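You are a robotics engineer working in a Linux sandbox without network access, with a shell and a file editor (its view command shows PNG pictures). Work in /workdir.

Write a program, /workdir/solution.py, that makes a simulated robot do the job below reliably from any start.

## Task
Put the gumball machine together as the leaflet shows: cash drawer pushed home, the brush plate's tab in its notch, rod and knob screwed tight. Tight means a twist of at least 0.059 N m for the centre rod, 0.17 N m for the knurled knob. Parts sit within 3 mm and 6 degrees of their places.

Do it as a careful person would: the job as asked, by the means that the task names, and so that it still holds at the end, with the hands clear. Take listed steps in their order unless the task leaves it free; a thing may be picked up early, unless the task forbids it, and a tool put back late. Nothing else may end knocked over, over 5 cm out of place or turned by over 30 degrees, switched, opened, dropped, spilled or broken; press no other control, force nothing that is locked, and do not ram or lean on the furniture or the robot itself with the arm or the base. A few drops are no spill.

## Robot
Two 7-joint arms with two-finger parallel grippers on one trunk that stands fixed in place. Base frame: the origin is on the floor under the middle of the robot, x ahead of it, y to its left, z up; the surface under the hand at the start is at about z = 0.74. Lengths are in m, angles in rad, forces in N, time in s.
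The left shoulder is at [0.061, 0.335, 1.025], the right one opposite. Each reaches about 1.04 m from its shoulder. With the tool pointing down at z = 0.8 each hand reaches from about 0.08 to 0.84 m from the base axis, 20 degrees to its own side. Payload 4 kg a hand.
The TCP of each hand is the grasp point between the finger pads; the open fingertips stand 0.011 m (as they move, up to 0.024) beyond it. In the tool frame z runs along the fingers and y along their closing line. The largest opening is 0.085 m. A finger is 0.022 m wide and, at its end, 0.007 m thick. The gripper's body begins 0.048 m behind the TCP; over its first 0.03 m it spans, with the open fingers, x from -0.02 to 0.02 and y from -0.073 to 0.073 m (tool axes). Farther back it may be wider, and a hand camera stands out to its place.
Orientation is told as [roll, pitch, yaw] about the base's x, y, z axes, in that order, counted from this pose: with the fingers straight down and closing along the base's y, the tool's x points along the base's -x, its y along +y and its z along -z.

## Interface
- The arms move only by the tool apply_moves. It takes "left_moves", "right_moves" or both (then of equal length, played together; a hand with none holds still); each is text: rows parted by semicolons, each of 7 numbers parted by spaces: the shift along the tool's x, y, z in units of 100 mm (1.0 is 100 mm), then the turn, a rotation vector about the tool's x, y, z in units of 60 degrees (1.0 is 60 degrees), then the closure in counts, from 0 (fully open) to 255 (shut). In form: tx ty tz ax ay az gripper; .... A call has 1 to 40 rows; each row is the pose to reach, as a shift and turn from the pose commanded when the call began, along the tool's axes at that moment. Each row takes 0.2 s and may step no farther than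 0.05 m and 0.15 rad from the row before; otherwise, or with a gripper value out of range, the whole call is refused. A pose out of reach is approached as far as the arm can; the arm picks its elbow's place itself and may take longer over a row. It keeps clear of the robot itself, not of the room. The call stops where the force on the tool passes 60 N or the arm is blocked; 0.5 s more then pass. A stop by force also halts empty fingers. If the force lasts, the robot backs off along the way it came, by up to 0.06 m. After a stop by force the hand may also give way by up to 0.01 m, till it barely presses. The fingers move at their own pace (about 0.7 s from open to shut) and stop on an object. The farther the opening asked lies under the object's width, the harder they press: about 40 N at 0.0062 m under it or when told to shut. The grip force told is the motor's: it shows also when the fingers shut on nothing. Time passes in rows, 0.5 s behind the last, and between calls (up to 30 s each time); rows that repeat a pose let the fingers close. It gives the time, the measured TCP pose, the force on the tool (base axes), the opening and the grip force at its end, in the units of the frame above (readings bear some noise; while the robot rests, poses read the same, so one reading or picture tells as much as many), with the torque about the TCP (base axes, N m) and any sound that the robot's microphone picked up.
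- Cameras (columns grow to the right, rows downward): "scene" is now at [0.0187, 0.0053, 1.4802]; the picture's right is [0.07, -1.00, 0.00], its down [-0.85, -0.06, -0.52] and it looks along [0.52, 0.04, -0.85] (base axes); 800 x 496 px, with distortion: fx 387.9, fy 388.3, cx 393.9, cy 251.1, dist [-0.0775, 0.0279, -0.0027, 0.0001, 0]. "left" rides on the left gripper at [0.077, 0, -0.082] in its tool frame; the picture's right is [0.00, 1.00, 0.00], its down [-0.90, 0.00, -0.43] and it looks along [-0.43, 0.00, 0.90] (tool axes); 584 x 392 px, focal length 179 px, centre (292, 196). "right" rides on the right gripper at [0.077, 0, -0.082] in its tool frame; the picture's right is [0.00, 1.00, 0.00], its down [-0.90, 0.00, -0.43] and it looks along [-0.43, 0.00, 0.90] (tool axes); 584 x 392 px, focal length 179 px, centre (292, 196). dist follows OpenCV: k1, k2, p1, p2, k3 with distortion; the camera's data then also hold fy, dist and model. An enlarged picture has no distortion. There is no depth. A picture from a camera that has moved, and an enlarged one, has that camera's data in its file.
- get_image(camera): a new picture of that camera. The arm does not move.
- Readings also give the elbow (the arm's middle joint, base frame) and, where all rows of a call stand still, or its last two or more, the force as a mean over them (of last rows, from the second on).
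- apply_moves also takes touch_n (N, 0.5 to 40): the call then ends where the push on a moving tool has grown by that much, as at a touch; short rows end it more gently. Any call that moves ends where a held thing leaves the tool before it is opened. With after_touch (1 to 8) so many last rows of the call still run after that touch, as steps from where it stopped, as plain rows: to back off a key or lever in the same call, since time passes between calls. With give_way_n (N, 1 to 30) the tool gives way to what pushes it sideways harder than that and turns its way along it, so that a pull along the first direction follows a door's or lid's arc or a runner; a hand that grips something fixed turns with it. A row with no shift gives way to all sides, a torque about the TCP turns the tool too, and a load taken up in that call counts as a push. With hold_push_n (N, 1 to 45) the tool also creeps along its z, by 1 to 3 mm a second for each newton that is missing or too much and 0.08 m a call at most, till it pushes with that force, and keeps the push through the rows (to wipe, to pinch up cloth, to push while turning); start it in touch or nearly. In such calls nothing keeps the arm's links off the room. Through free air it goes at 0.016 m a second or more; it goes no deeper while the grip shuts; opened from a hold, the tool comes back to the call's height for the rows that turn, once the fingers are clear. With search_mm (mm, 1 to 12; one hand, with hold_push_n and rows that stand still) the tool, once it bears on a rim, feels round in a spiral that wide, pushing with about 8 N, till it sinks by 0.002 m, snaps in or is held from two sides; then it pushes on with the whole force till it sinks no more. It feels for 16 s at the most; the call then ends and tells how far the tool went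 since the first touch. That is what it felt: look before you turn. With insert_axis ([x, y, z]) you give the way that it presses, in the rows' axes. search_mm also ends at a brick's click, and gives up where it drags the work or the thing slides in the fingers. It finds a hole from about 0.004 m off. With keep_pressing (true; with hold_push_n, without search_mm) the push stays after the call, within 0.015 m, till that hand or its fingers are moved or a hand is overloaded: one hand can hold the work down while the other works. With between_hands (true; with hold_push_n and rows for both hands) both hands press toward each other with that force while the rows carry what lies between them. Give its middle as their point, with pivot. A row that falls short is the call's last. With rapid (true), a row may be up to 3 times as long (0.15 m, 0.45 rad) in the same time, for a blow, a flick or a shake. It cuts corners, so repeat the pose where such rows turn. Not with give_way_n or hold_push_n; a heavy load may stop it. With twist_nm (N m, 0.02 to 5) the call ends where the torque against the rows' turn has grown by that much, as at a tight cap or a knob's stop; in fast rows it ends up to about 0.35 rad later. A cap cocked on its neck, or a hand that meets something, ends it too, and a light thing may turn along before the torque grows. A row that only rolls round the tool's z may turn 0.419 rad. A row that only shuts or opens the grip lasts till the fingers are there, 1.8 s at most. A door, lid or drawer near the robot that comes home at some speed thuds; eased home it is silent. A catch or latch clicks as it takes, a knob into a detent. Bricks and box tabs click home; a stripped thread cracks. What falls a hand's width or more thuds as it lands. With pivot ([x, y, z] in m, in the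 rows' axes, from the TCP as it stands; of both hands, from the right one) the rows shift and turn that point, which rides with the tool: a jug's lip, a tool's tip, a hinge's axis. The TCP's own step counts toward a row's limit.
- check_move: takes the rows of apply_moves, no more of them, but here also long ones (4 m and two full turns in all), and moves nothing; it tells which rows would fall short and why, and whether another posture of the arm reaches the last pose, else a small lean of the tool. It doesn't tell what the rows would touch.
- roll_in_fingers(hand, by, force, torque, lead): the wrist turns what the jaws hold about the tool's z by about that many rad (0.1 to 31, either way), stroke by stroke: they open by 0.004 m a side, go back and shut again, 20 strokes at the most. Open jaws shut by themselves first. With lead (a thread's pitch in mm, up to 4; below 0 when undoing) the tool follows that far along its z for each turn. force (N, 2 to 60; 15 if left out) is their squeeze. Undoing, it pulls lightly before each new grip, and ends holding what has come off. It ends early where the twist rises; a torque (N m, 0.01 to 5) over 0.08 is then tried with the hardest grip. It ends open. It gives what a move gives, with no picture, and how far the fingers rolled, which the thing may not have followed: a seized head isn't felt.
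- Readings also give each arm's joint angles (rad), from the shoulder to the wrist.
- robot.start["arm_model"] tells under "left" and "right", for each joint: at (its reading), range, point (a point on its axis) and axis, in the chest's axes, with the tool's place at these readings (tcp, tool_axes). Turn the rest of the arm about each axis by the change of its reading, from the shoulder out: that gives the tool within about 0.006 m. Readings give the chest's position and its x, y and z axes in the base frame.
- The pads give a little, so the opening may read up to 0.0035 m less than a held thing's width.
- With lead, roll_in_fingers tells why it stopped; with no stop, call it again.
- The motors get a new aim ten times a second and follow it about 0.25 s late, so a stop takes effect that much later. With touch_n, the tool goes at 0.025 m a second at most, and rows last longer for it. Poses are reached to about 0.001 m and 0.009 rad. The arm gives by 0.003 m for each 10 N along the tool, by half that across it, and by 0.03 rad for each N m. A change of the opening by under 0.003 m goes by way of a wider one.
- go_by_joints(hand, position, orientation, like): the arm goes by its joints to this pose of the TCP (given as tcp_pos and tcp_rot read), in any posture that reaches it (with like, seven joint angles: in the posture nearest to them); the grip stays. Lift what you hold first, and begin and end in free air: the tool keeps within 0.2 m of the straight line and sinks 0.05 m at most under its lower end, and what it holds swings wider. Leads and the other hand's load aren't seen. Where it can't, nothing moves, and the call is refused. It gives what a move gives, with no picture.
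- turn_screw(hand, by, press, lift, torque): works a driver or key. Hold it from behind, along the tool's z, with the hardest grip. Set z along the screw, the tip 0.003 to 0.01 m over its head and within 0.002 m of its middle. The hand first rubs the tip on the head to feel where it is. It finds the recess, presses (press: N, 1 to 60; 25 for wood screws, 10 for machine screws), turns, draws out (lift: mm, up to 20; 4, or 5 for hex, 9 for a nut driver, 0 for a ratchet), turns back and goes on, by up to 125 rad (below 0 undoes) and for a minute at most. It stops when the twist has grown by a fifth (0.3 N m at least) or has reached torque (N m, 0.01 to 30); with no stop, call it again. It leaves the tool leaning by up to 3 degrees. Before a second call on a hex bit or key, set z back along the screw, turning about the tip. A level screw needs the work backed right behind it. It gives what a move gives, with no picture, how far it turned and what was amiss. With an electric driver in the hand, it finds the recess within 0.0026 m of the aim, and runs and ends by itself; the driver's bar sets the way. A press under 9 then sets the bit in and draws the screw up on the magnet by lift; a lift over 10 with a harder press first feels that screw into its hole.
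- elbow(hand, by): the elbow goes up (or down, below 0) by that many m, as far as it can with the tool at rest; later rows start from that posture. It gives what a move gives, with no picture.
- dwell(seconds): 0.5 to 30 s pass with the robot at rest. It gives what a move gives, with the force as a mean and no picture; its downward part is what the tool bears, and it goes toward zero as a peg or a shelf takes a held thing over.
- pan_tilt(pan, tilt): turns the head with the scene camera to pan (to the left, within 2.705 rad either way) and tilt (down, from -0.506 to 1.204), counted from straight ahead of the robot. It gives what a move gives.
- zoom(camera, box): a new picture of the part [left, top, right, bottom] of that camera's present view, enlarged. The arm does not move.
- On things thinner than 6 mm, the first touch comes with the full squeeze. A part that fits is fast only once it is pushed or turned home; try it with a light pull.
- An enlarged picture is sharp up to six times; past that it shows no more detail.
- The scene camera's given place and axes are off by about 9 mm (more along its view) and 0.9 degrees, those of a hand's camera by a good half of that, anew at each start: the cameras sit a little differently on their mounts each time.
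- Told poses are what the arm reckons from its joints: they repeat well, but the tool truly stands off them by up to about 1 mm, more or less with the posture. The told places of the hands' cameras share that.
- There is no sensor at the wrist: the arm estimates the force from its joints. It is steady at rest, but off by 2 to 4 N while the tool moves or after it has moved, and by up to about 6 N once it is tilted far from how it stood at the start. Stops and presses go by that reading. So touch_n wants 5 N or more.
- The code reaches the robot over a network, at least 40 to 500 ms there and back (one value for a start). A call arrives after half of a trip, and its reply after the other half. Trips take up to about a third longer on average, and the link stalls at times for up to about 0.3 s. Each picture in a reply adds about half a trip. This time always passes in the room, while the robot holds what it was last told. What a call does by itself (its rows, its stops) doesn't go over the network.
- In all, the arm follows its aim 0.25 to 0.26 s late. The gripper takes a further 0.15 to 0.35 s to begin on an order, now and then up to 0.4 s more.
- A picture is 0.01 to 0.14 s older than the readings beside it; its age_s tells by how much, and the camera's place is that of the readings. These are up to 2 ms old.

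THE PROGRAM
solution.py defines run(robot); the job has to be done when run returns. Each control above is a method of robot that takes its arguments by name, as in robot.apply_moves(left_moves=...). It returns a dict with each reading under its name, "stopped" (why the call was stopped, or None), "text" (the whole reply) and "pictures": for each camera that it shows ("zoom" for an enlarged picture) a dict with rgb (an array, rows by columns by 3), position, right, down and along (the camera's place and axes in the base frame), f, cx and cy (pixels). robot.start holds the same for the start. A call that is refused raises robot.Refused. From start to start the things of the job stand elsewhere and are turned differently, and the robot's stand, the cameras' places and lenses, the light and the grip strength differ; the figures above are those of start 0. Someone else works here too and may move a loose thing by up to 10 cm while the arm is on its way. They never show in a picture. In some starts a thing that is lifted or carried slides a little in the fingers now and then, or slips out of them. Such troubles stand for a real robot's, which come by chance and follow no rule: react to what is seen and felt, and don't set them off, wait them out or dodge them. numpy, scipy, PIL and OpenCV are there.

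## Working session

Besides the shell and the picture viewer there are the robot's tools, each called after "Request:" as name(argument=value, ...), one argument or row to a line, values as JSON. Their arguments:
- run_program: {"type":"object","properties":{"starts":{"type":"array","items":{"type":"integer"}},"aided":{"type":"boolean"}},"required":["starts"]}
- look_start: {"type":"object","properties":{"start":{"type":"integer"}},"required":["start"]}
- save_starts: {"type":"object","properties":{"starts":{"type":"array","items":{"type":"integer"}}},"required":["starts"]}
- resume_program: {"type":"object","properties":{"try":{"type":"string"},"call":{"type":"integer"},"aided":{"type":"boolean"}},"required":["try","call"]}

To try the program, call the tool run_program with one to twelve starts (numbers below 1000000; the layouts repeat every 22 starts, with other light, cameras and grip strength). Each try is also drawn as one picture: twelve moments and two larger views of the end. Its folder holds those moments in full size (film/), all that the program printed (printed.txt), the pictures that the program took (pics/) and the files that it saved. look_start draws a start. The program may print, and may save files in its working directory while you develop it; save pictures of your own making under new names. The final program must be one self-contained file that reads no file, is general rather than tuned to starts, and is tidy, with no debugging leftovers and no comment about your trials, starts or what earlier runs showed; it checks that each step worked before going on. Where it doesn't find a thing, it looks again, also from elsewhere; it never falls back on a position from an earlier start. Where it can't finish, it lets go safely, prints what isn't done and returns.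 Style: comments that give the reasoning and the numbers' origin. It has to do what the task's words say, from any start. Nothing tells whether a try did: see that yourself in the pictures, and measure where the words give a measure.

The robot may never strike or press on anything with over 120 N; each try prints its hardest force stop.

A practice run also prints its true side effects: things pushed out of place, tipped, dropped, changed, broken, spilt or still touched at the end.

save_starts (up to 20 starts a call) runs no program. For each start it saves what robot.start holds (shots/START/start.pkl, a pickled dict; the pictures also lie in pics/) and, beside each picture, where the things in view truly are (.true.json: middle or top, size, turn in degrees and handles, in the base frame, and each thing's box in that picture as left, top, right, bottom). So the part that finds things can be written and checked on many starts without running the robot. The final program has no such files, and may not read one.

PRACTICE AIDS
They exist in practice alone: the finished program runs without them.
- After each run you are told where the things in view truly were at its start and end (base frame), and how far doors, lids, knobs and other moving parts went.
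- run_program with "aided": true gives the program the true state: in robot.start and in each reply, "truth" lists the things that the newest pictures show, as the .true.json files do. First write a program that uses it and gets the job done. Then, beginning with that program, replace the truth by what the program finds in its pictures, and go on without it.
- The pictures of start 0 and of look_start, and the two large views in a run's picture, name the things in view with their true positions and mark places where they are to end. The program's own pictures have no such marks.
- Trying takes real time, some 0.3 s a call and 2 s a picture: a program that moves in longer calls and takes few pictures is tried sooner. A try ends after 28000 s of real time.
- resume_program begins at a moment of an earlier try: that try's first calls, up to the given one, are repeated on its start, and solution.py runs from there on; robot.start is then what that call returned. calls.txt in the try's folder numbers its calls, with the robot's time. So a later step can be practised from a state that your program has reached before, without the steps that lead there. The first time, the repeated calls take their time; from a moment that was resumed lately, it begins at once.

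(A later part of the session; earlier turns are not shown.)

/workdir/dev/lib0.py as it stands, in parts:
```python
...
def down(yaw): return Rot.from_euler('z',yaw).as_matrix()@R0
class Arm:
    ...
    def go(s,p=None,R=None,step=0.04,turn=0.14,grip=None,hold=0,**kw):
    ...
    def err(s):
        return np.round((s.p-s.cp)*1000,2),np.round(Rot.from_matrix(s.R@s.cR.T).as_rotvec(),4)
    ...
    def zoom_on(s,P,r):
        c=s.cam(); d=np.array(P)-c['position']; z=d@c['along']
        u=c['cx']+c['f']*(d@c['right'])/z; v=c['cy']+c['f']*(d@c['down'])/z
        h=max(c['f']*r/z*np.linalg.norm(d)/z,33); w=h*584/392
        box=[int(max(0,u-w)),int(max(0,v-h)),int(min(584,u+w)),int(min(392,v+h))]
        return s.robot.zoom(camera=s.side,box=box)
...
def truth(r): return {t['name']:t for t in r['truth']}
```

View /workdir/pics/m1.png

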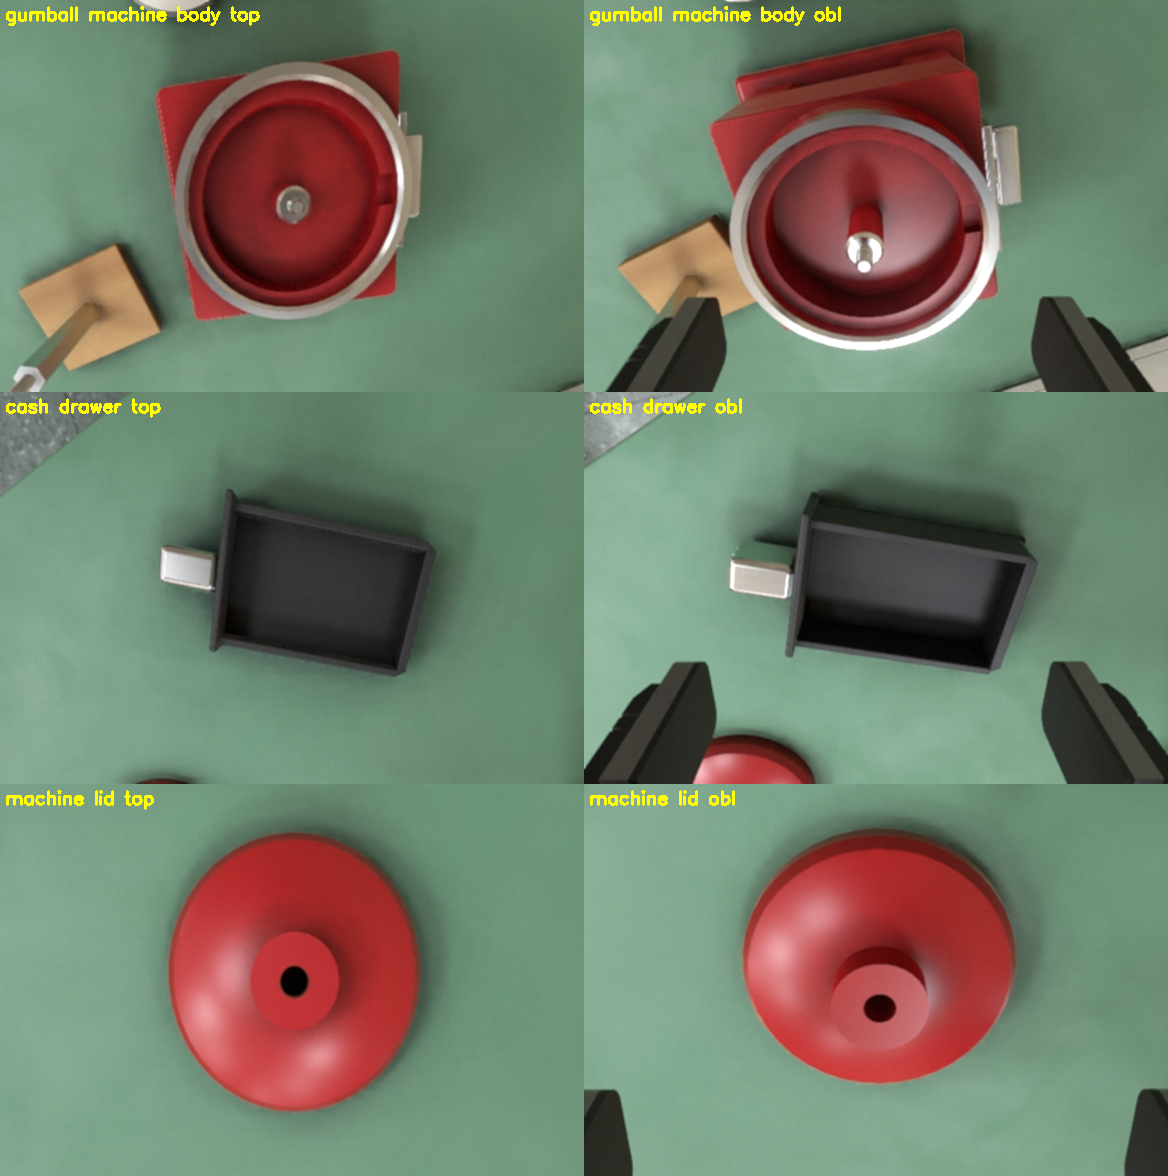

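View /workdir/pics/m2.png

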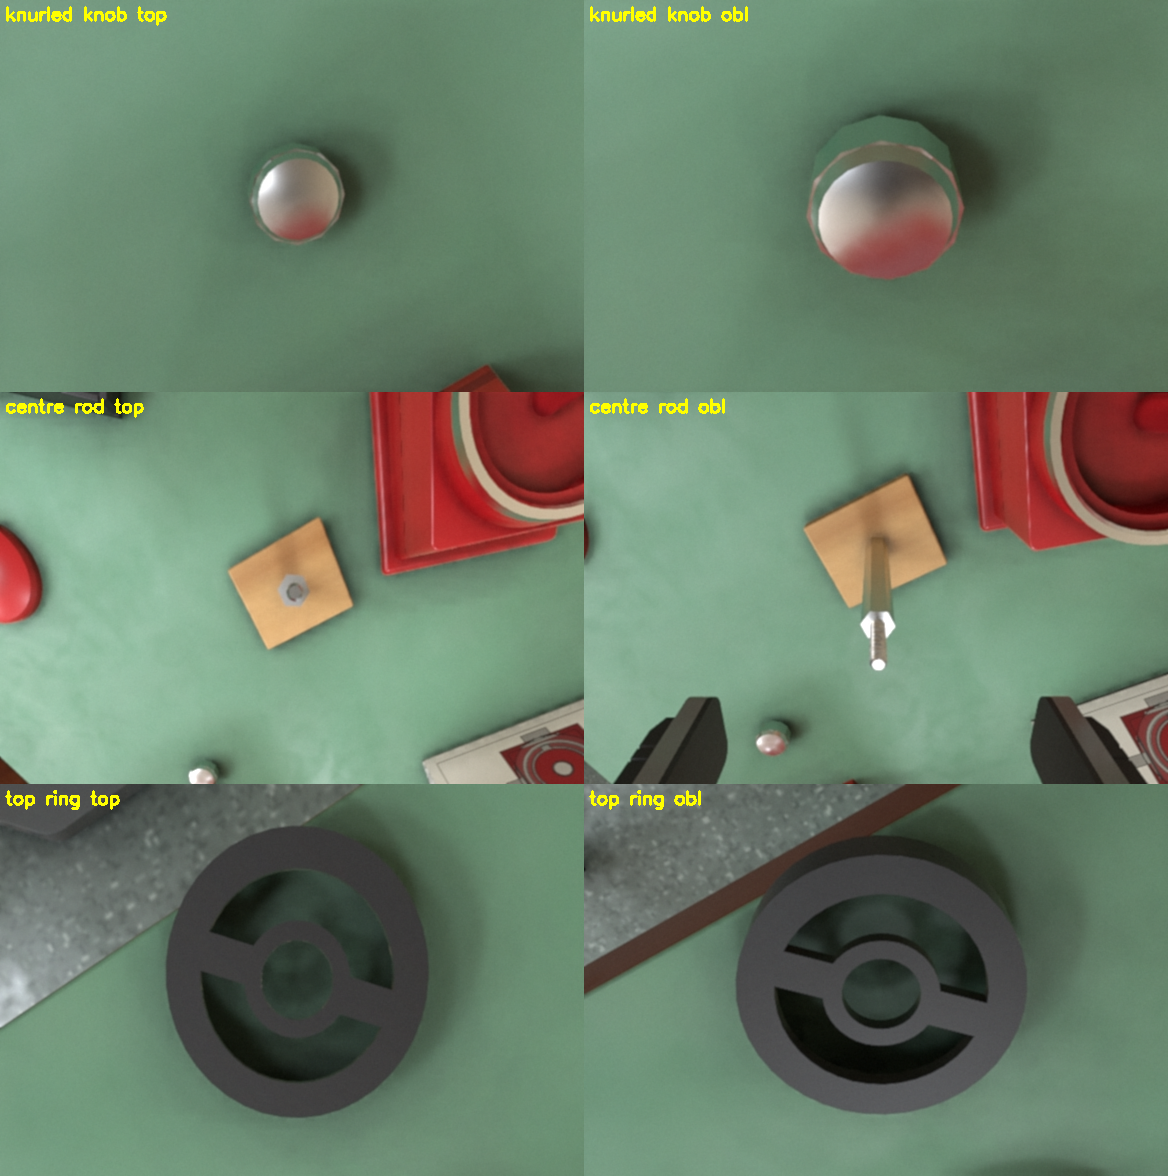

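View /workdir/pics/m3.png

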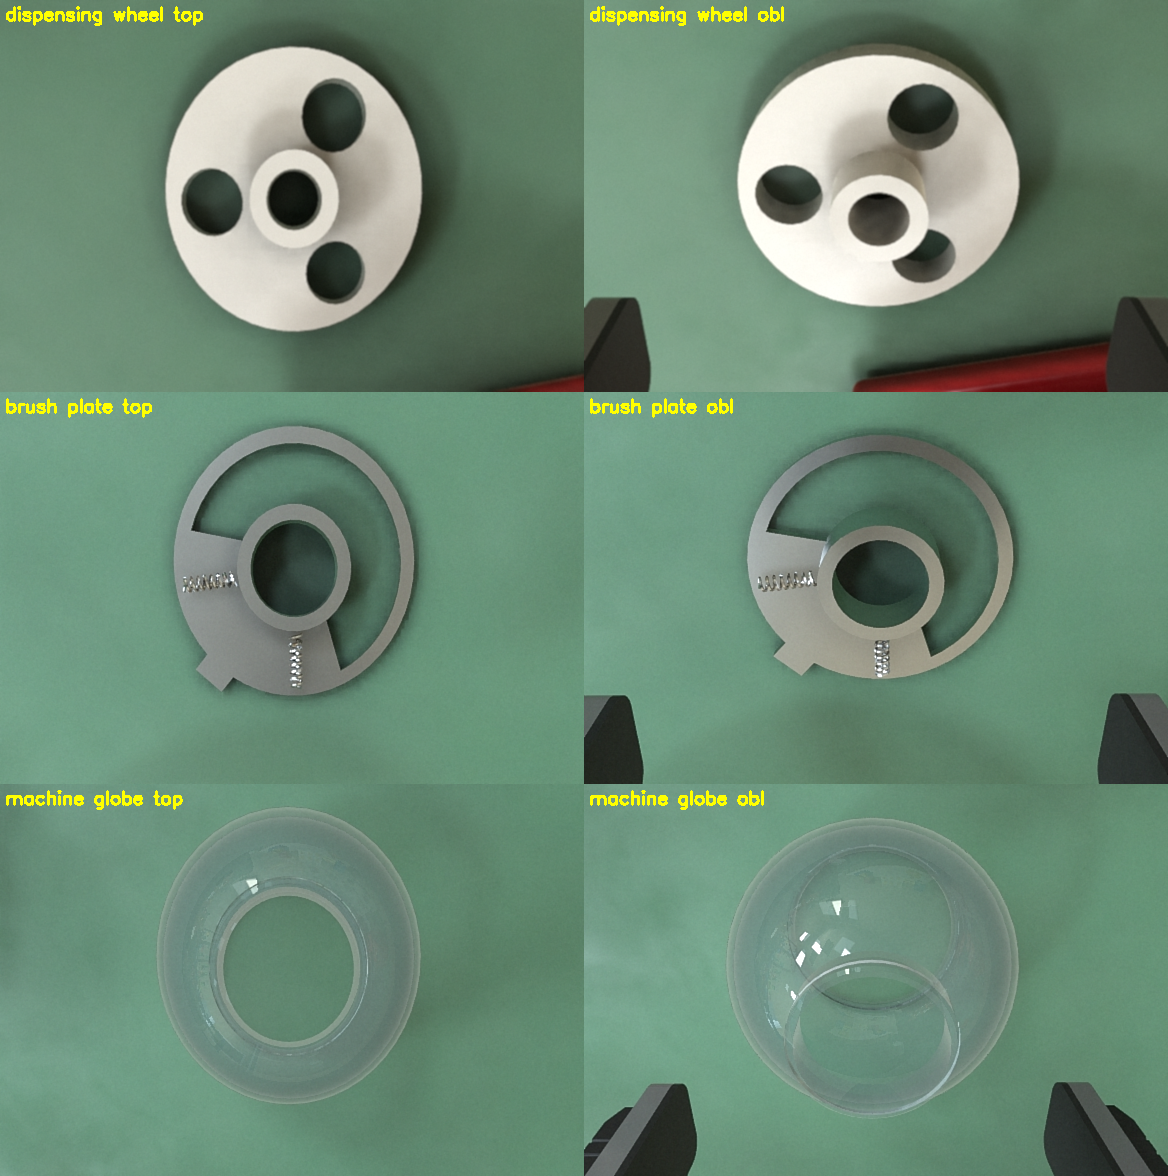

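```bash
cd /workdir/dev; cat > kin.py <<'E'
import numpy as np, pickle, json
from scipy.spatial.transform import Rotation as Rot
def fk(m,q,chest):
    R=np.eye(3); t=np.zeros(3); pts=[]; axs=[]
    for a,p,d in zip(np.array(m['axis']),np.array(m['point']),np.array(q)-m['at']):
        pts.append(R@p+t); axs.append(R@a)
        Ri=Rot.from_rotvec(a/np.linalg.norm(a)*d).as_matrix()
        t=t+R@(p-Ri@p); R=R@Ri
    return R@m['tcp']+t+chest, R@np.array(m['tool_axes']).T, np.array(pts)+chest, np.array(axs)
if __name__=='__main__':
    s=pickle.load(open('../shots/0/start.pkl','rb'))
    np.set_printoptions(precision=4,suppress=True)
    for side in('left','right'):
        m=s['arm_model'][side]
        p,R,pts,ax=fk(m,np.zeros(7),s['chest position']); print(p,R,pts,ax,sep='\n')
    print(fk(s['arm_model']['left'],[0.452,0.822,-0.271,1.405,0.246,0.944,1.833],s['chest position'])[:2])
    for i in range(12):
        seen={}
        for cam in ('scene','left','right'):
            for t in json.load(open(f'../shots/{i}/pics/000_{cam}.true.json'))['things']: seen[t['name']]=t
        print(i,' '.join('%s %.2f/%.2f'%(n.split()[-1],np.hypot(t['centre'][0]-.061,t['centre'][1]-.335),np.hypot(t['centre'][0]-.061,t['centre'][1]+.335)) for n,t in seen.items() if 'carton' not in n and 'peg' not in n))
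E
python3 kin.py
```

```text
[0.0602 0.3286 2.0692]
[[-1.     -0.0001  0.0002]
 [ 0.0001 -1.     -0.0001]
 [ 0.0002 -0.0001  1.    ]]
[[0.0601 0.33   0.8962]
 [0.0602 0.3353 1.0246]
 [0.0601 0.3417 1.235 ]
 [0.0602 0.3353 1.4453]
 [0.0602 0.329  1.6537]
 [0.0602 0.3288 1.7597]
 [0.0602 0.3286 1.9271]]
[[ 0.      0.     -1.    ]
 [ 0.      1.      0.    ]
 [ 0.0001 -0.      1.    ]
 [ 0.0001  1.     -0.    ]
 [ 0.0001 -0.      1.    ]
 [ 0.      1.      0.    ]
 [ 0.0002 -0.0001  1.    ]]
[ 0.0602 -0.3288  2.0693]
[[-1.     -0.     -0.0001]
 [ 0.     -1.     -0.0001]
 [-0.0001 -0.0001  1.    ]]
[[ 0.0601 -0.33    0.8962]
 [ 0.0601 -0.3354  1.0246]
 [ 0.06   -0.3418  1.235 ]
 [ 0.0601 -0.3355  1.4454]
 [ 0.0601 -0.329   1.6539]
 [ 0.0602 -0.3289  1.7598]
 [ 0.0602 -0.3287  1.9272]]
[[ 0.      0.      1.    ]
 [ 0.0001  1.      0.    ]
 [ 0.0001 -0.     -1.    ]
 [ 0.0001  1.      0.    ]
 [ 0.0001  0.     -1.    ]
 [ 0.0001  1.      0.    ]
 [ 0.0001  0.0001 -1.    ]]
(array([0.5167, 0.0152, 0.8205]), array([[-0.8658, -0.5005,  0.0035],
       [-0.5005,  0.8658, -0.0012],
       [-0.0024, -0.0028, -1.    ]]))
0 body 0.67/0.68 drawer 0.67/0.44 wheel 0.56/0.57 plate 0.43/0.71 globe 0.55/0.81 ring 0.47/0.51 lid 0.80/0.48 rod 0.75/0.63 knob 0.92/0.69
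1 body 0.61/0.79 drawer 0.89/0.75 wheel 0.79/0.88 plate 0.48/0.89 globe 0.65/1.00 ring 0.59/0.51 lid 0.73/0.52 rod 0.70/0.67 knob 0.64/0.48
2 body 0.61/0.68 drawer 0.63/0.54 wheel 0.46/0.71 plate 0.54/0.93 globe 0.64/0.85 ring 0.81/0.50 lid 0.76/0.80 rod 0.83/0.69 knob 0.80/0.59
3 body 0.66/0.85 drawer 0.68/0.52 wheel 0.48/0.77 plate 0.43/0.87 globe 0.61/0.98 ring 0.75/0.81 lid 0.86/0.66 rod 0.65/0.63 knob 0.44/0.60
4 body 0.61/0.79 drawer 0.70/0.47 wheel 0.43/0.69 plate 0.50/0.59 globe 0.53/0.89 ring 0.57/0.47 lid 0.72/0.61 rod 0.80/0.68 knob 0.61/0.61
5 body 0.60/0.62 drawer 0.79/0.50 wheel 0.70/0.81 plate 0.51/0.70 globe 0.63/0.86 ring 0.83/0.82 lid 0.91/0.69 rod 0.77/0.69 knob 0.70/0.52
6 body 0.58/0.68 drawer 0.60/0.50 wheel 0.40/0.64 plate 0.42/0.82 globe 0.55/0.86 ring 0.82/0.74 lid 0.94/0.68 rod 0.70/0.59 knob 0.49/0.52
7 body 0.66/0.76 drawer 0.76/0.47 wheel 0.52/0.77 plate 0.70/0.99 globe 0.79/0.94 ring 0.51/0.60 lid 0.84/0.62 rod 0.84/0.82 knob 0.64/0.59
8 body 0.63/0.88 drawer 0.70/0.66 wheel 0.50/0.71 plate 0.49/0.87 globe 0.63/1.04 ring 0.68/0.82 lid 0.75/0.54 rod 0.67/0.71 knob 0.52/0.60
9 body 0.52/0.62 drawer 0.77/0.51 wheel 0.48/0.75 plate 0.40/0.79 globe 0.65/0.80 ring 0.74/0.72 lid 0.88/0.65 rod 0.66/0.60 knob 0.84/0.72
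10 body 0.72/0.66 drawer 0.75/0.38 wheel 0.66/0.76 plate 0.78/0.95 globe 0.92/0.91 ring 0.87/0.70 lid 0.66/0.52 rod 0.78/0.51 knob 0.61/0.64
11 body 0.60/0.57 drawer 0.76/0.39 wheel 0.73/0.78 plate 0.55/0.73 globe 0.55/0.92 ring 0.64/0.42 lid 0.86/0.57 rod 0.78/0.66 knob 0.75/0.70
```

```bash
cd /workdir/dev; cat >> lib0.py <<'E'
def tilted(yaw,tilt):
    # tilt>0 : fingers swing toward the camera's side (camera goes up)
    return down(yaw)@Rot.from_rotvec([0,tilt,0]).as_matrix()
def yaw_of(R): return np.arctan2(-R[0,1],R[1,1])
def azim(a,p): 
    return np.arctan2(p[1]-(0.335 if a.side=='left' else -0.335),p[0]-0.06)
def turn_to(a,p,yaw,tilt=0):
    # yaw is unwrapped; a.yaw tracks it
    n=int(np.ceil(abs(yaw-a.yaw)/2.0)); p0=a.cp.copy(); y0=a.yaw
    for k in range(1,n): a.go(p0+(np.array(p)-p0)*k/n,down(y0+(yaw-y0)*k/n))
    a.yaw=yaw
    return a.go(p,tilted(yaw,tilt))
E
cat > e2.py <<'E'
def run(robot):
    T=truth(robot.start)
    L=Arm(robot,'left'); Rr=Arm(robot,'right'); L.yaw=Rr.yaw=0
    log=[]
    def shot(a,P,r,name):
        z=a.zoom_on(P,r); print(name,z['text'][:5],a.err(),a.q)
        log.append((name,a.side,a.p.copy(),a.R.copy(),z['pictures']['zoom'],T[name],a.q.copy()))
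    turn_to(L,[0.42,0.36,1.05],np.pi/2)
    turn_to(Rr,[0.42,-0.36,1.05],-np.pi/2)
    for a,names in ((Rr,['cash drawer','machine lid','centre rod','top ring','knurled knob']),(L,['gumball machine body','dispensing wheel','brush plate','machine globe'])):
        sg=1 if a is L else -1
        for n in names:
            t=T[n]; c=np.array(t['centre']); r=max(t['size'])*0.62
            top=t['foot_top_z'][1]; ph=azim(a,c)
            zz=max(top+0.04,0.86)
            for dy,mode in ((0,'top'),(0,'obl'),(-1.6,'obl'),(-2.4,'side'),(1.6,'obl'),(2.4,'side')):
                yaw=ph+sg*np.pi+dy; tilt=-0.3 if mode=='side' else 0
                R=tilted(yaw,tilt)
                if mode=='top': p=c-R@[0.077,0,0]; p[2]=max(zz,0.9) if top>0.8 else zz
                elif mode=='obl': p=c+R@[0.01,0,0]; p[2]=zz
                else: p=c+down(yaw)@[0.06,0,0]; p[2]=zz-0.01
                turn_to(a,[p[0],p[1],0.94],yaw); 
                a.go(p,R); shot(a,c,r,n)
                a.go([p[0],p[1],0.94],down(yaw))
        turn_to(a,[0.42,sg*0.36,1.05],sg*np.pi/2)
    pickle.dump(log,open('log.pkl','wb'))
E
cat lib0.py e2.py > ../solution.py
```

```text
(no output)
```

Request:
run_program(
  starts=[4],
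  aided=true,
)

```text
start 4: the program ran to its end; ended at 338 s after 237 calls; force stops 0; side effects: none; picture: runs/004_start4/film.png
truly, at the start (base frame, m): gumball machine body middle [0.655, 0.181, 0.797], turned -42.0 degrees; cash drawer middle [0.51, -0.197, 0.752], turned 179.0 degrees; dispensing wheel middle [0.475, 0.222, 0.753], turned -23.0 degrees; brush plate middle [0.489, 0.076, 0.747], turned 106.0 degrees; machine globe middle [0.589, 0.381, 0.796], turned 111.0 degrees; top ring middle [0.457, -0.074, 0.746], turned 100.0 degrees; machine lid middle [0.623, -0.109, 0.753], turned 3.0 degrees; centre rod middle [0.708, -0.138, 0.819], turned -91.0 degrees; knurled knob middle [0.572, 0.003, 0.749], turned -131.0 degrees
truly, at the end (base frame, m): gumball machine body middle [0.655, 0.181, 0.797], turned -42.0 degrees; cash drawer middle [0.51, -0.197, 0.752], turned 179.0 degrees; dispensing wheel middle [0.475, 0.222, 0.753], turned -23.0 degrees; brush plate middle [0.489, 0.076, 0.747], turned 106.0 degrees; machine globe middle [0.589, 0.381, 0.796], turned 111.0 degrees; top ring middle [0.457, -0.074, 0.746], turned 100.0 degrees; machine lid middle [0.623, -0.109, 0.753], turned 3.0 degrees; centre rod middle [0.708, -0.138, 0.819], turned -91.0 degrees; knurled knob middle [0.572, 0.003, 0.749], turned -131.0 degrees
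.349  1.539 -0.616  0.892 -1.765]
dispensing wheel 3.70  (array([-0.1 , -0.13, -0.2 ]), array([0.    , 0.    , 0.0003])) [ 0.222  0.382 -0.037  2.089  0.023  0.672 -0.009]
dispensing wheel 5.03  (array([0.35, 0.03, 0.  ]), array([0.    , 0.    , 0.0003])) [ 0.229  0.532 -0.035  1.806  0.026  0.803 -0.01 ]
dispensing wheel 5.03  (array([ 0.51, -0.23,  0.4 ]), array([-0.0027,  0.005 ,  0.0022])) [ 0.005  0.552 -0.386  1.827  0.269  0.817  1.34 ]
dispensing wheel 5.23  (array([ 0.64, -0.42, -0.1 ]), array([-0.    ,  0.    , -0.0007])) [ 0.426  0.414 -0.175  2.171  0.714  0.52   1.466]
dispensing wheel 4.96  (array([-0.04,  0.58, -0.5 ]), array([-0.0019,  0.0005,  0.0024])) [ 0.41   0.517  0.262  1.85  -0.182  0.798 -1.391]
dispensing wheel 5.30  (array([ 0.24, -0.33,  0.1 ]), array([ 0.0015,  0.0032, -0.0042])) [-0.009  0.407  0.07   2.168 -0.625  0.51  -1.518]
brush plate 3.56  (array([ 0.22, -0.4 , -0.6 ]), array([-0.0007,  0.0027,  0.0026])) [ 0.431  0.51  -0.136  1.861  0.093  0.778 -0.077]
brush plate 4.78  (array([ 0.44,  0.27, -0.7 ]), array([-0.0007,  0.0027,  0.0016])) [ 0.45   0.667 -0.129  1.552  0.098  0.932 -0.072]
brush plate 4.83  (array([ 0.52, -0.39,  0.2 ]), array([-0.0028, -0.0006, -0.0024])) [ 0.246  0.702 -0.503  1.581  0.387  0.958  1.272]
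brush plate 5.03  (array([0.12, 0.43, 0.  ]), array([ 0.0028,  0.0057, -0.0023])) [ 0.503  0.55  -0.398  1.951  0.784  0.674  1.492]
brush plate 4.83  (array([ 0.28, -0.11,  0.7 ]), array([-0.0026,  0.0015, -0.0003])) [ 0.656  0.641  0.232  1.6   -0.178  0.922 -1.415]
brush plate 5.03  (array([ 0.53, -0.06,  0.3 ]), array([0.0019, 0.0006, 0.0037])) [ 0.365  0.51   0.127  1.96  -0.586  0.597 -1.641]
machine globe 2.33  (array([0.51, 0.07, 0.2 ]), array([0.    , 0.    , 0.0009])) [-0.028  0.497  0.106  1.705 -0.063  0.944  0.072]
machine globe 3.04  (array([ 0.44,  0.03, -0.4 ]), array([-0.0001,  0.001 ,  0.0009])) [-0.038  0.681  0.105  1.386 -0.075  1.08   0.068]
machine globe 3.04  (array([ 0.42, -0.02,  0.4 ]), array([ 0.0031, -0.0018, -0.0003])) [-0.241  0.681 -0.281  1.421  0.204  1.066  1.433]
machine globe 3.24  (array([0.67, 0.21, 0.5 ]), array([-0.0028, -0.0001,  0.0021])) [-0.091  0.529 -0.328  1.812  0.625  0.757  1.681]
machine globe 3.04  (array([ 0.26,  0.37, -0.4 ]), array([-0.0052,  0.0014, -0.0012])) [ 0.155  0.689  0.478  1.436 -0.34   1.1   -1.3  ]
machine globe 3.23  (array([ 0.39, -0.14,  0.5 ]), array([-0.0035,  0.0002,  0.001 ])) [ 0.021  0.539  0.524  1.829 -0.745  0.833 -1.553]
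```

```bash
cd /workdir; grep STOP runs/004_start4/printed.txt; python3 - <<'E'
import cv2,numpy as np,pickle
log=pickle.load(open('runs/004_start4/log.pkl','rb'))
ims=[]
for i,l in enumerate(log):
    im=l[4]['rgb'][:,:,::-1].copy()
    im=cv2.resize(im,(584,392)); cv2.putText(im,str(i),(5,20),0,0.6,(0,255,255),2); ims.append(im)
def sheet(idx,n): return np.vstack([np.hstack([ims[j] for j in idx[i:i+n]]) for i in range(0,len(idx),n)])
cv2.imwrite('pics/m1.png',sheet(list(range(30,36))+list(range(0,6)),3))
cv2.imwrite('pics/m2.png',sheet([9,15,17,21,27,29,39,45,47,49,51,53],3))
E
```

```text
(no output)
```

View /workdir/pics/m1.png

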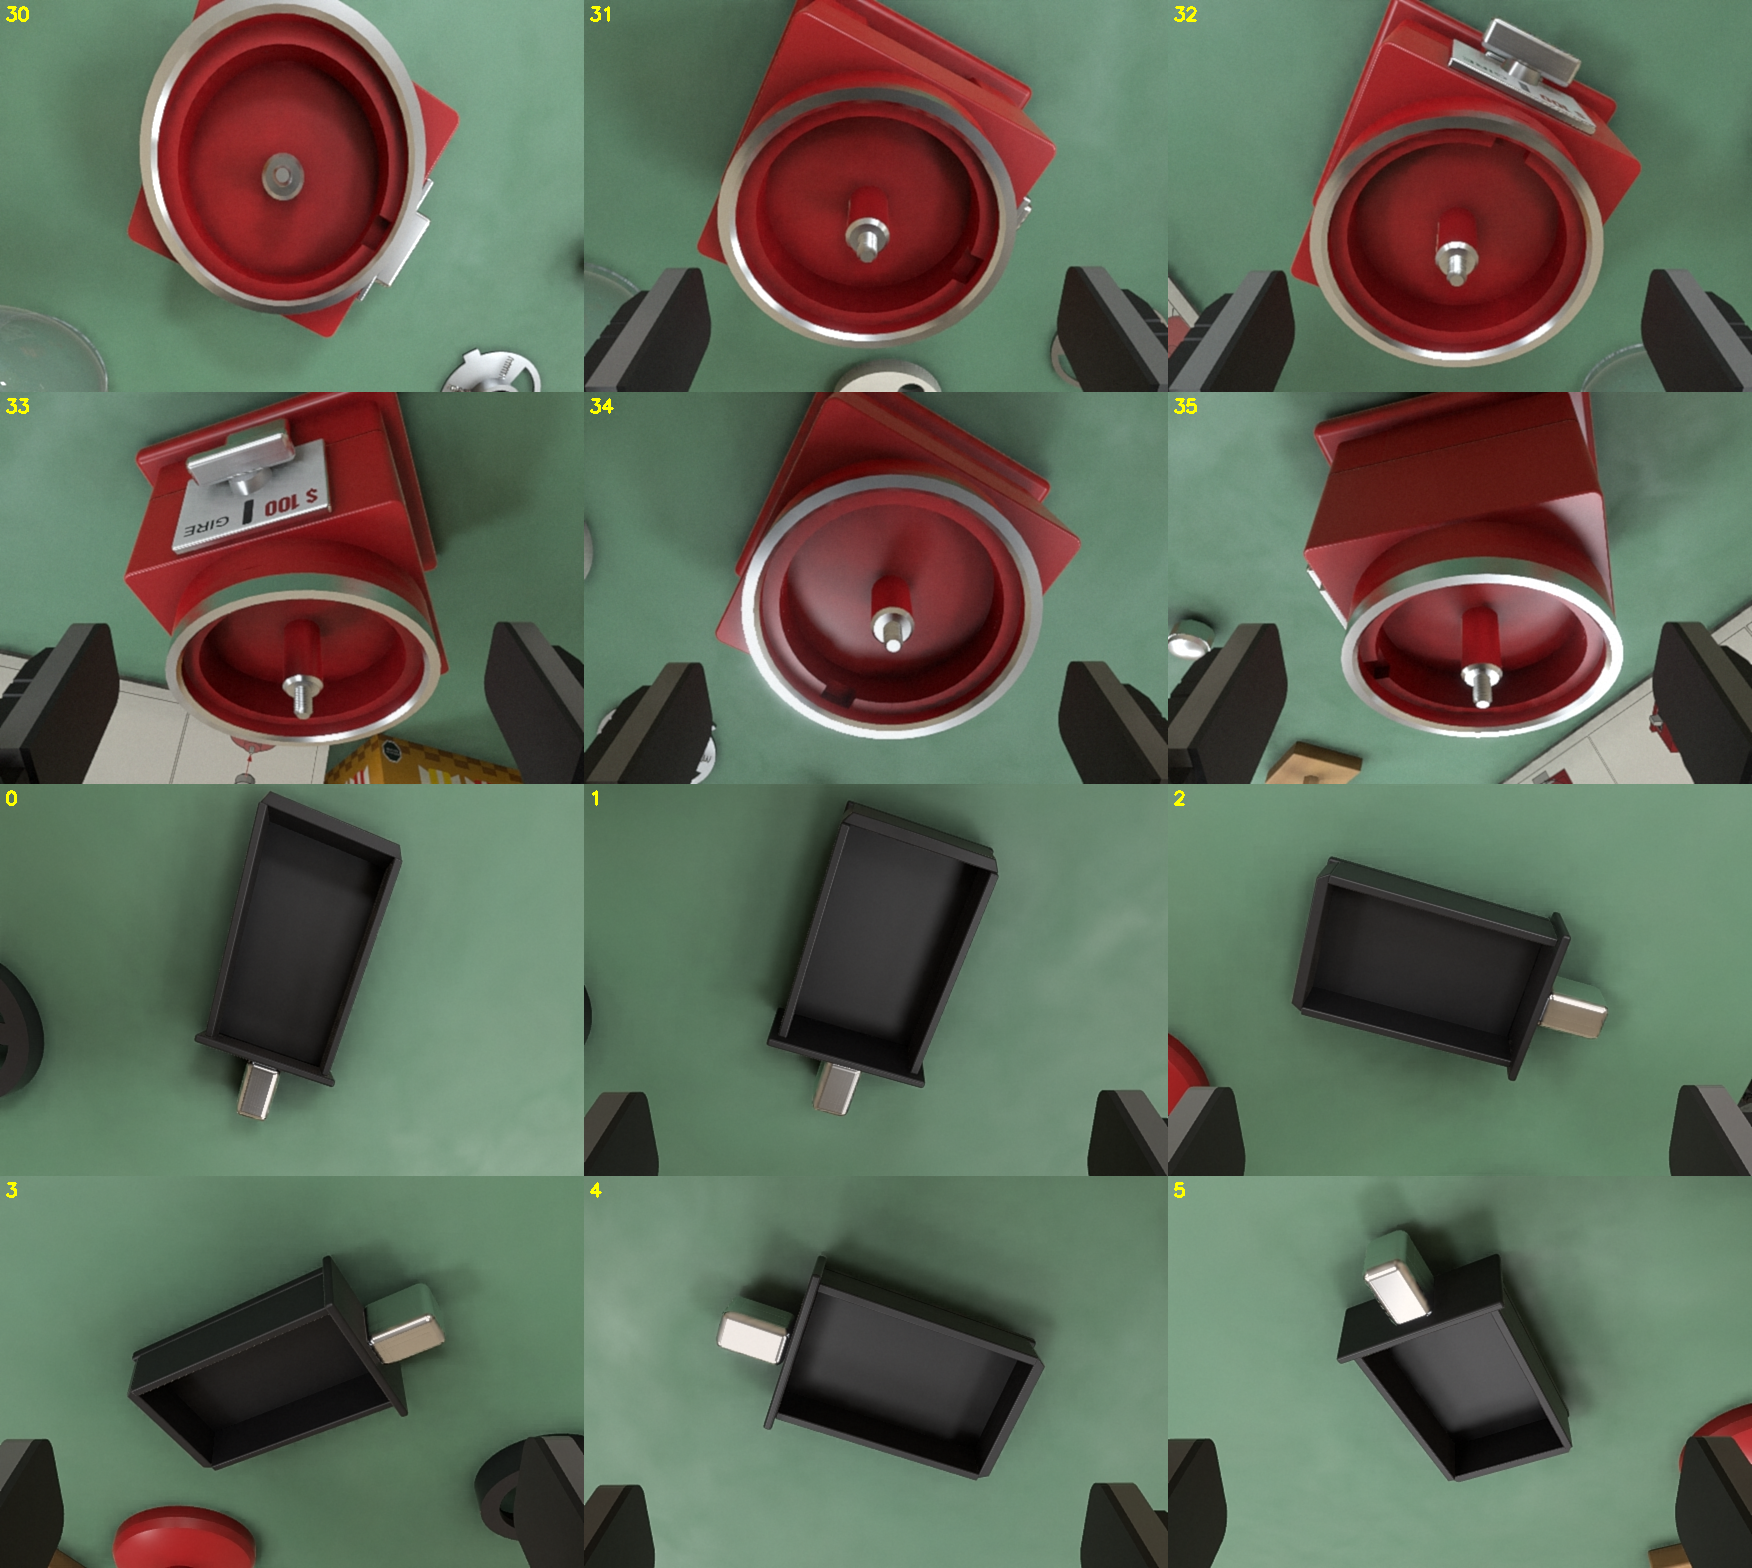

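View /workdir/pics/m2.png

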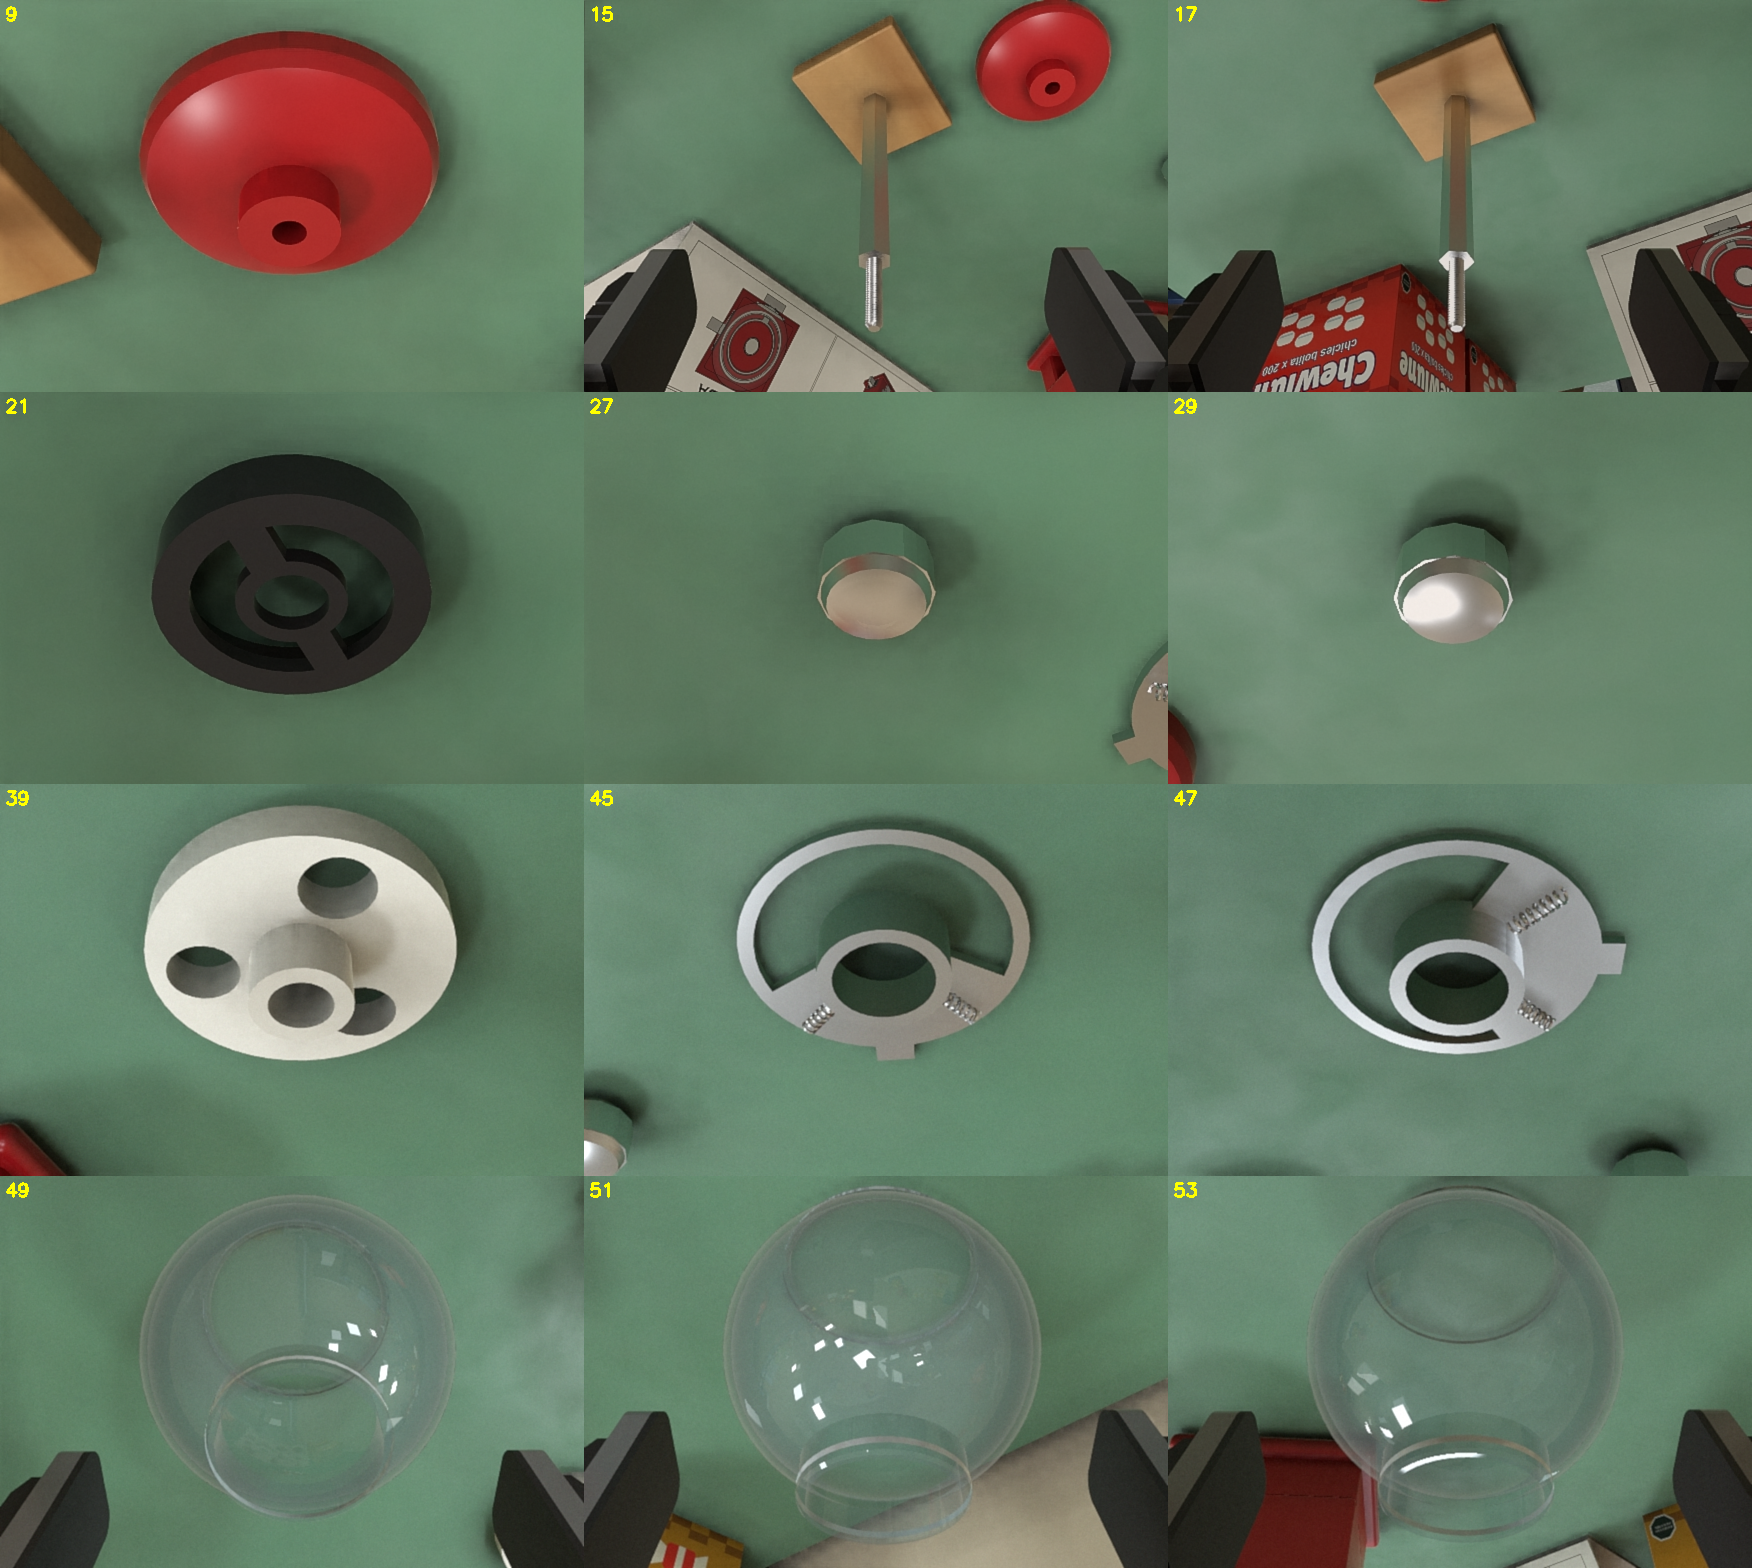

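```bash
cd /workdir/dev; cat > meas.py <<'E'
import numpy as np, cv2, pickle
from scipy.spatial.transform import Rotation as Rot
from scipy.optimize import least_squares
from scipy.ndimage import map_coordinates
np.set_printoptions(precision=4,suppress=True,linewidth=160)
def camera(pic,d):
    C=np.array([pic['right'],pic['down'],pic['along']]).T
    return pic['position']+C@d[:3], C@Rot.from_rotvec(d[3:6]).as_matrix()
def proj(pic,d,P):
    o,C=camera(pic,d); q=(P-o)@C
    return q[:,:2]/q[:,2:]*pic['f']+[pic['cx']-.5,pic['cy']-.5]
def unproj(pic,d,uv,z):
    o,C=camera(pic,d); uv=np.atleast_2d(uv); ray=np.c_[(uv-[pic['cx']-.5,pic['cy']-.5])/pic['f'],np.ones(len(uv))]@C.T
    return o+ray*((z-o[2])/ray[:,2])[:,None]
def circle(c,r,z,n=72,a0=0,a1=2*np.pi):
    a=a0+(a1-a0)*(np.arange(n)+.5)/n
    return np.c_[c[0]+r*np.cos(a),c[1]+r*np.sin(a),np.full(n,z)],np.c_[-np.sin(a),np.cos(a),np.zeros(n)]
def line(a,b,n=12):
    a=np.array(a,float);b=np.array(b,float); t=(np.arange(n)+1)/(n+1)
    return a+(b-a)*t[:,None],np.tile((b-a)/np.linalg.norm(b-a),(n,1))
def edges(pic,d,P,T,w):
    if 'sm' not in pic: pic['sm']=cv2.GaussianBlur(np.sqrt(pic['rgb'].astype(np.float32)*255),(0,0),0.8)
    u=proj(pic,d,P); t=proj(pic,d,P+T*1e-4)-u; t/=np.linalg.norm(t,axis=1)[:,None]; n=np.c_[t[:,1],-t[:,0]]
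    s=np.arange(-w-1,w+1.01,0.5)
    acc=0
    for k in(-2,-1,0,1,2):
        g=(u+k*t)[:,None]+s[None,:,None]*n[:,None]
        acc=acc+cv2.remap(pic['sm'],g[...,0].astype(np.float32),g[...,1].astype(np.float32),cv2.INTER_LINEAR,borderMode=cv2.BORDER_REPLICATE)/5
    G=np.linalg.norm(acc[:,2:]-acc[:,:-2],axis=2); s=s[1:-1]
    i=np.clip(np.argmax(np.minimum(G,1e9)*np.exp(-.5*(s/w)**2),1),1,len(s)-2); j=np.arange(len(i))
    a,b,c=G[j,i-1],G[j,i],G[j,i+1]
    off=s[i]+0.5*np.clip(0.5*(a-c)/np.minimum(a-2*b+c,-1e-6),-1,1)
    ok=(b>2)&(b>=a)&(b>=c)&(u[:,0]>3)&(u[:,1]>3)&(u[:,0]<pic['rgb'].shape[1]-3)&(u[:,1]<pic['rgb'].shape[0]-3)
    return u+off[:,None]*n,n,ok
def fit(pics,model,x,free,ws=(30,15,8,4,3,2)):
    """model(x,pic)->(d,P,T); x dict"""
    x=dict(x)
    for w in ws:
        E=[edges(p,*model(x,p),w) for p in pics]
        def res(v):
            y=dict(x); y.update(zip(free,v/1000)); out=[]
            for p,(e,n,ok) in zip(pics,E):
                d,P,T=model(y,p); out.append((((proj(p,d,P)-e)*n).sum(1))[ok])
            return np.concatenate(out)
        r=least_squares(res,np.array([x[k] for k in free])*1000,loss='cauchy',f_scale=max(w/5,.5),diff_step=None,x_scale=1.0)
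        x.update(zip(free,r.x/1000))
    print('med res px %.2f n=%d'%(np.median(abs(r.fun)),len(r.fun)),' '.join('%s=%.2f'%(k,x[k]*1000) for k in free))
    return x
def cat(l): return np.vstack([a for a,b in l]),np.vstack([b for a,b in l])
def draw(pics,model,x,fn,n=3,sc=1):
    ims=[]
    for p in pics:
        im=cv2.resize(cv2.resize(p['rgb'][:,:,::-1],None,fx=1,fy=1),None,fx=sc,fy=sc,interpolation=cv2.INTER_CUBIC); d,P,T=model(x,p)
        for u in proj(p,d,P): cv2.circle(im,tuple(np.int32(((u+.5)*sc-.5)*16)),12,(0,255,255),-1,cv2.LINE_AA,4)
        ims.append(cv2.resize(im,(584*sc,392*sc)))
    while len(ims)%n: ims.append(ims[0]*0)
    cv2.imwrite(fn,np.vstack([np.hstack(ims[i:i+n]) for i in range(0,len(ims),n)]))
DK=['dx','dy','dz','rx','ry','rz']
def D(x): return np.array([x[k] for k in DK])
E
cat > g1.py <<'E'
from meas import *
log=pickle.load(open('../runs/004_start4/log.pkl','rb'))
def pics(n): return [l[4] for l in log if l[0]==n]
x={k:0 for k in DK}; x.update(x=.475,y=.222,r1=.0365,z1=.752,r2=.012,z2=.7655,r3=.0075)
def m(x,p): return (D(x),*cat([circle((x['x'],x['y']),x['r1'],x['z1'])]))
x=fit(pics('dispensing wheel'),m,x,['x','y','dx','dy','dz'],(50,30,20))
x=fit(pics('dispensing wheel'),m,x,['x','y']+DK,(15,10,5))
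def m(x,p): return (D(x),*cat([circle((x['x'],x['y']),x['r1'],x['z1']),circle((x['x'],x['y']),x['r2'],x['z2'],36),circle((x['x'],x['y']),x['r3'],x['z2'],36)]))
x=fit(pics('dispensing wheel'),m,x,['r2','r3','z2'],(8,5,3))
x=fit(pics('dispensing wheel'),m,x,['x','y','r1','z1','r2','r3','z2']+DK,(5,3,2))
draw(pics('dispensing wheel'),m,x,'../pics/m1.png')
print('L',D(x).tolist())
x={k:0 for k in DK}; x.update(x=.457,y=-.074,r1=.030,z1=.753,r2=.022,r3=.008,r4=.012)
def m(x,p): return (D(x),*cat([circle((x['x'],x['y']),x['r1'],x['z1'])]))
x=fit(pics('top ring'),m,x,['x','y','dx','dy','dz'],(50,30,20))
x=fit(pics('top ring'),m,x,['x','y']+DK,(15,10,5))
def m(x,p): return (D(x),*cat([circle((x['x'],x['y']),x[r],x['z1']) for r in('r1','r2','r3','r4')]))
x=fit(pics('top ring'),m,x,['r2','r3','r4'],(8,5,3))
x=fit(pics('top ring'),m,x,['x','y','r1','z1','r2','r3','r4']+DK,(5,3,2))
draw(pics('top ring'),m,x,'../pics/m2.png')
print('R',D(x).tolist())
E
python3 g1.py; cd ../pics; python3 -c "
import cv2,numpy as np
cv2.imwrite('m1.png',np.vstack([cv2.imread('m1.png'),cv2.imread('m2.png')]))"
```

```text
med res px 0.44 n=426 x=475.06 y=221.01 dx=-1.36 dy=4.49 dz=-1.93
med res px 0.31 n=412 x=475.07 y=221.04 dx=-2.51 dy=4.85 dz=-1.98 rx=1.81 ry=5.02 rz=3.27
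med res px 0.33 n=748 r2=11.98 r3=7.38 z2=766.39
med res px 0.14 n=715 x=475.13 y=220.99 r1=36.56 z1=751.04 r2=11.99 r3=7.39 z2=765.49 dx=-2.17 dy=4.38 dz=-1.28 rx=1.95 ry=3.60 rz=2.94
L [-0.002172181047724534, 0.004380575895024464, -0.00127756768110276, 0.0019455538113048456, 0.003595399876841522, 0.0029370697225263747]
med res px 0.79 n=424 x=456.63 y=-73.86 dx=1.52 dy=2.06 dz=-8.06
med res px 0.60 n=400 x=456.69 y=-73.90 dx=2.00 dy=3.59 dz=-8.20 rx=7.16 ry=-2.47 rz=5.09
med res px 0.53 n=1323 r2=21.97 r3=8.13 r4=12.11
med res px 0.20 n=1241 x=456.56 y=-74.02 r1=29.73 z1=753.86 r2=21.83 r3=8.07 r4=12.03 dx=1.72 dy=5.35 dz=-7.73 rx=13.13 ry=-1.48 rz=5.55
R [0.0017169204466371576, 0.005345799290665296, -0.00773011970259248, 0.01313096418509937, -0.0014803526935201323, 0.005552673398697933]
```

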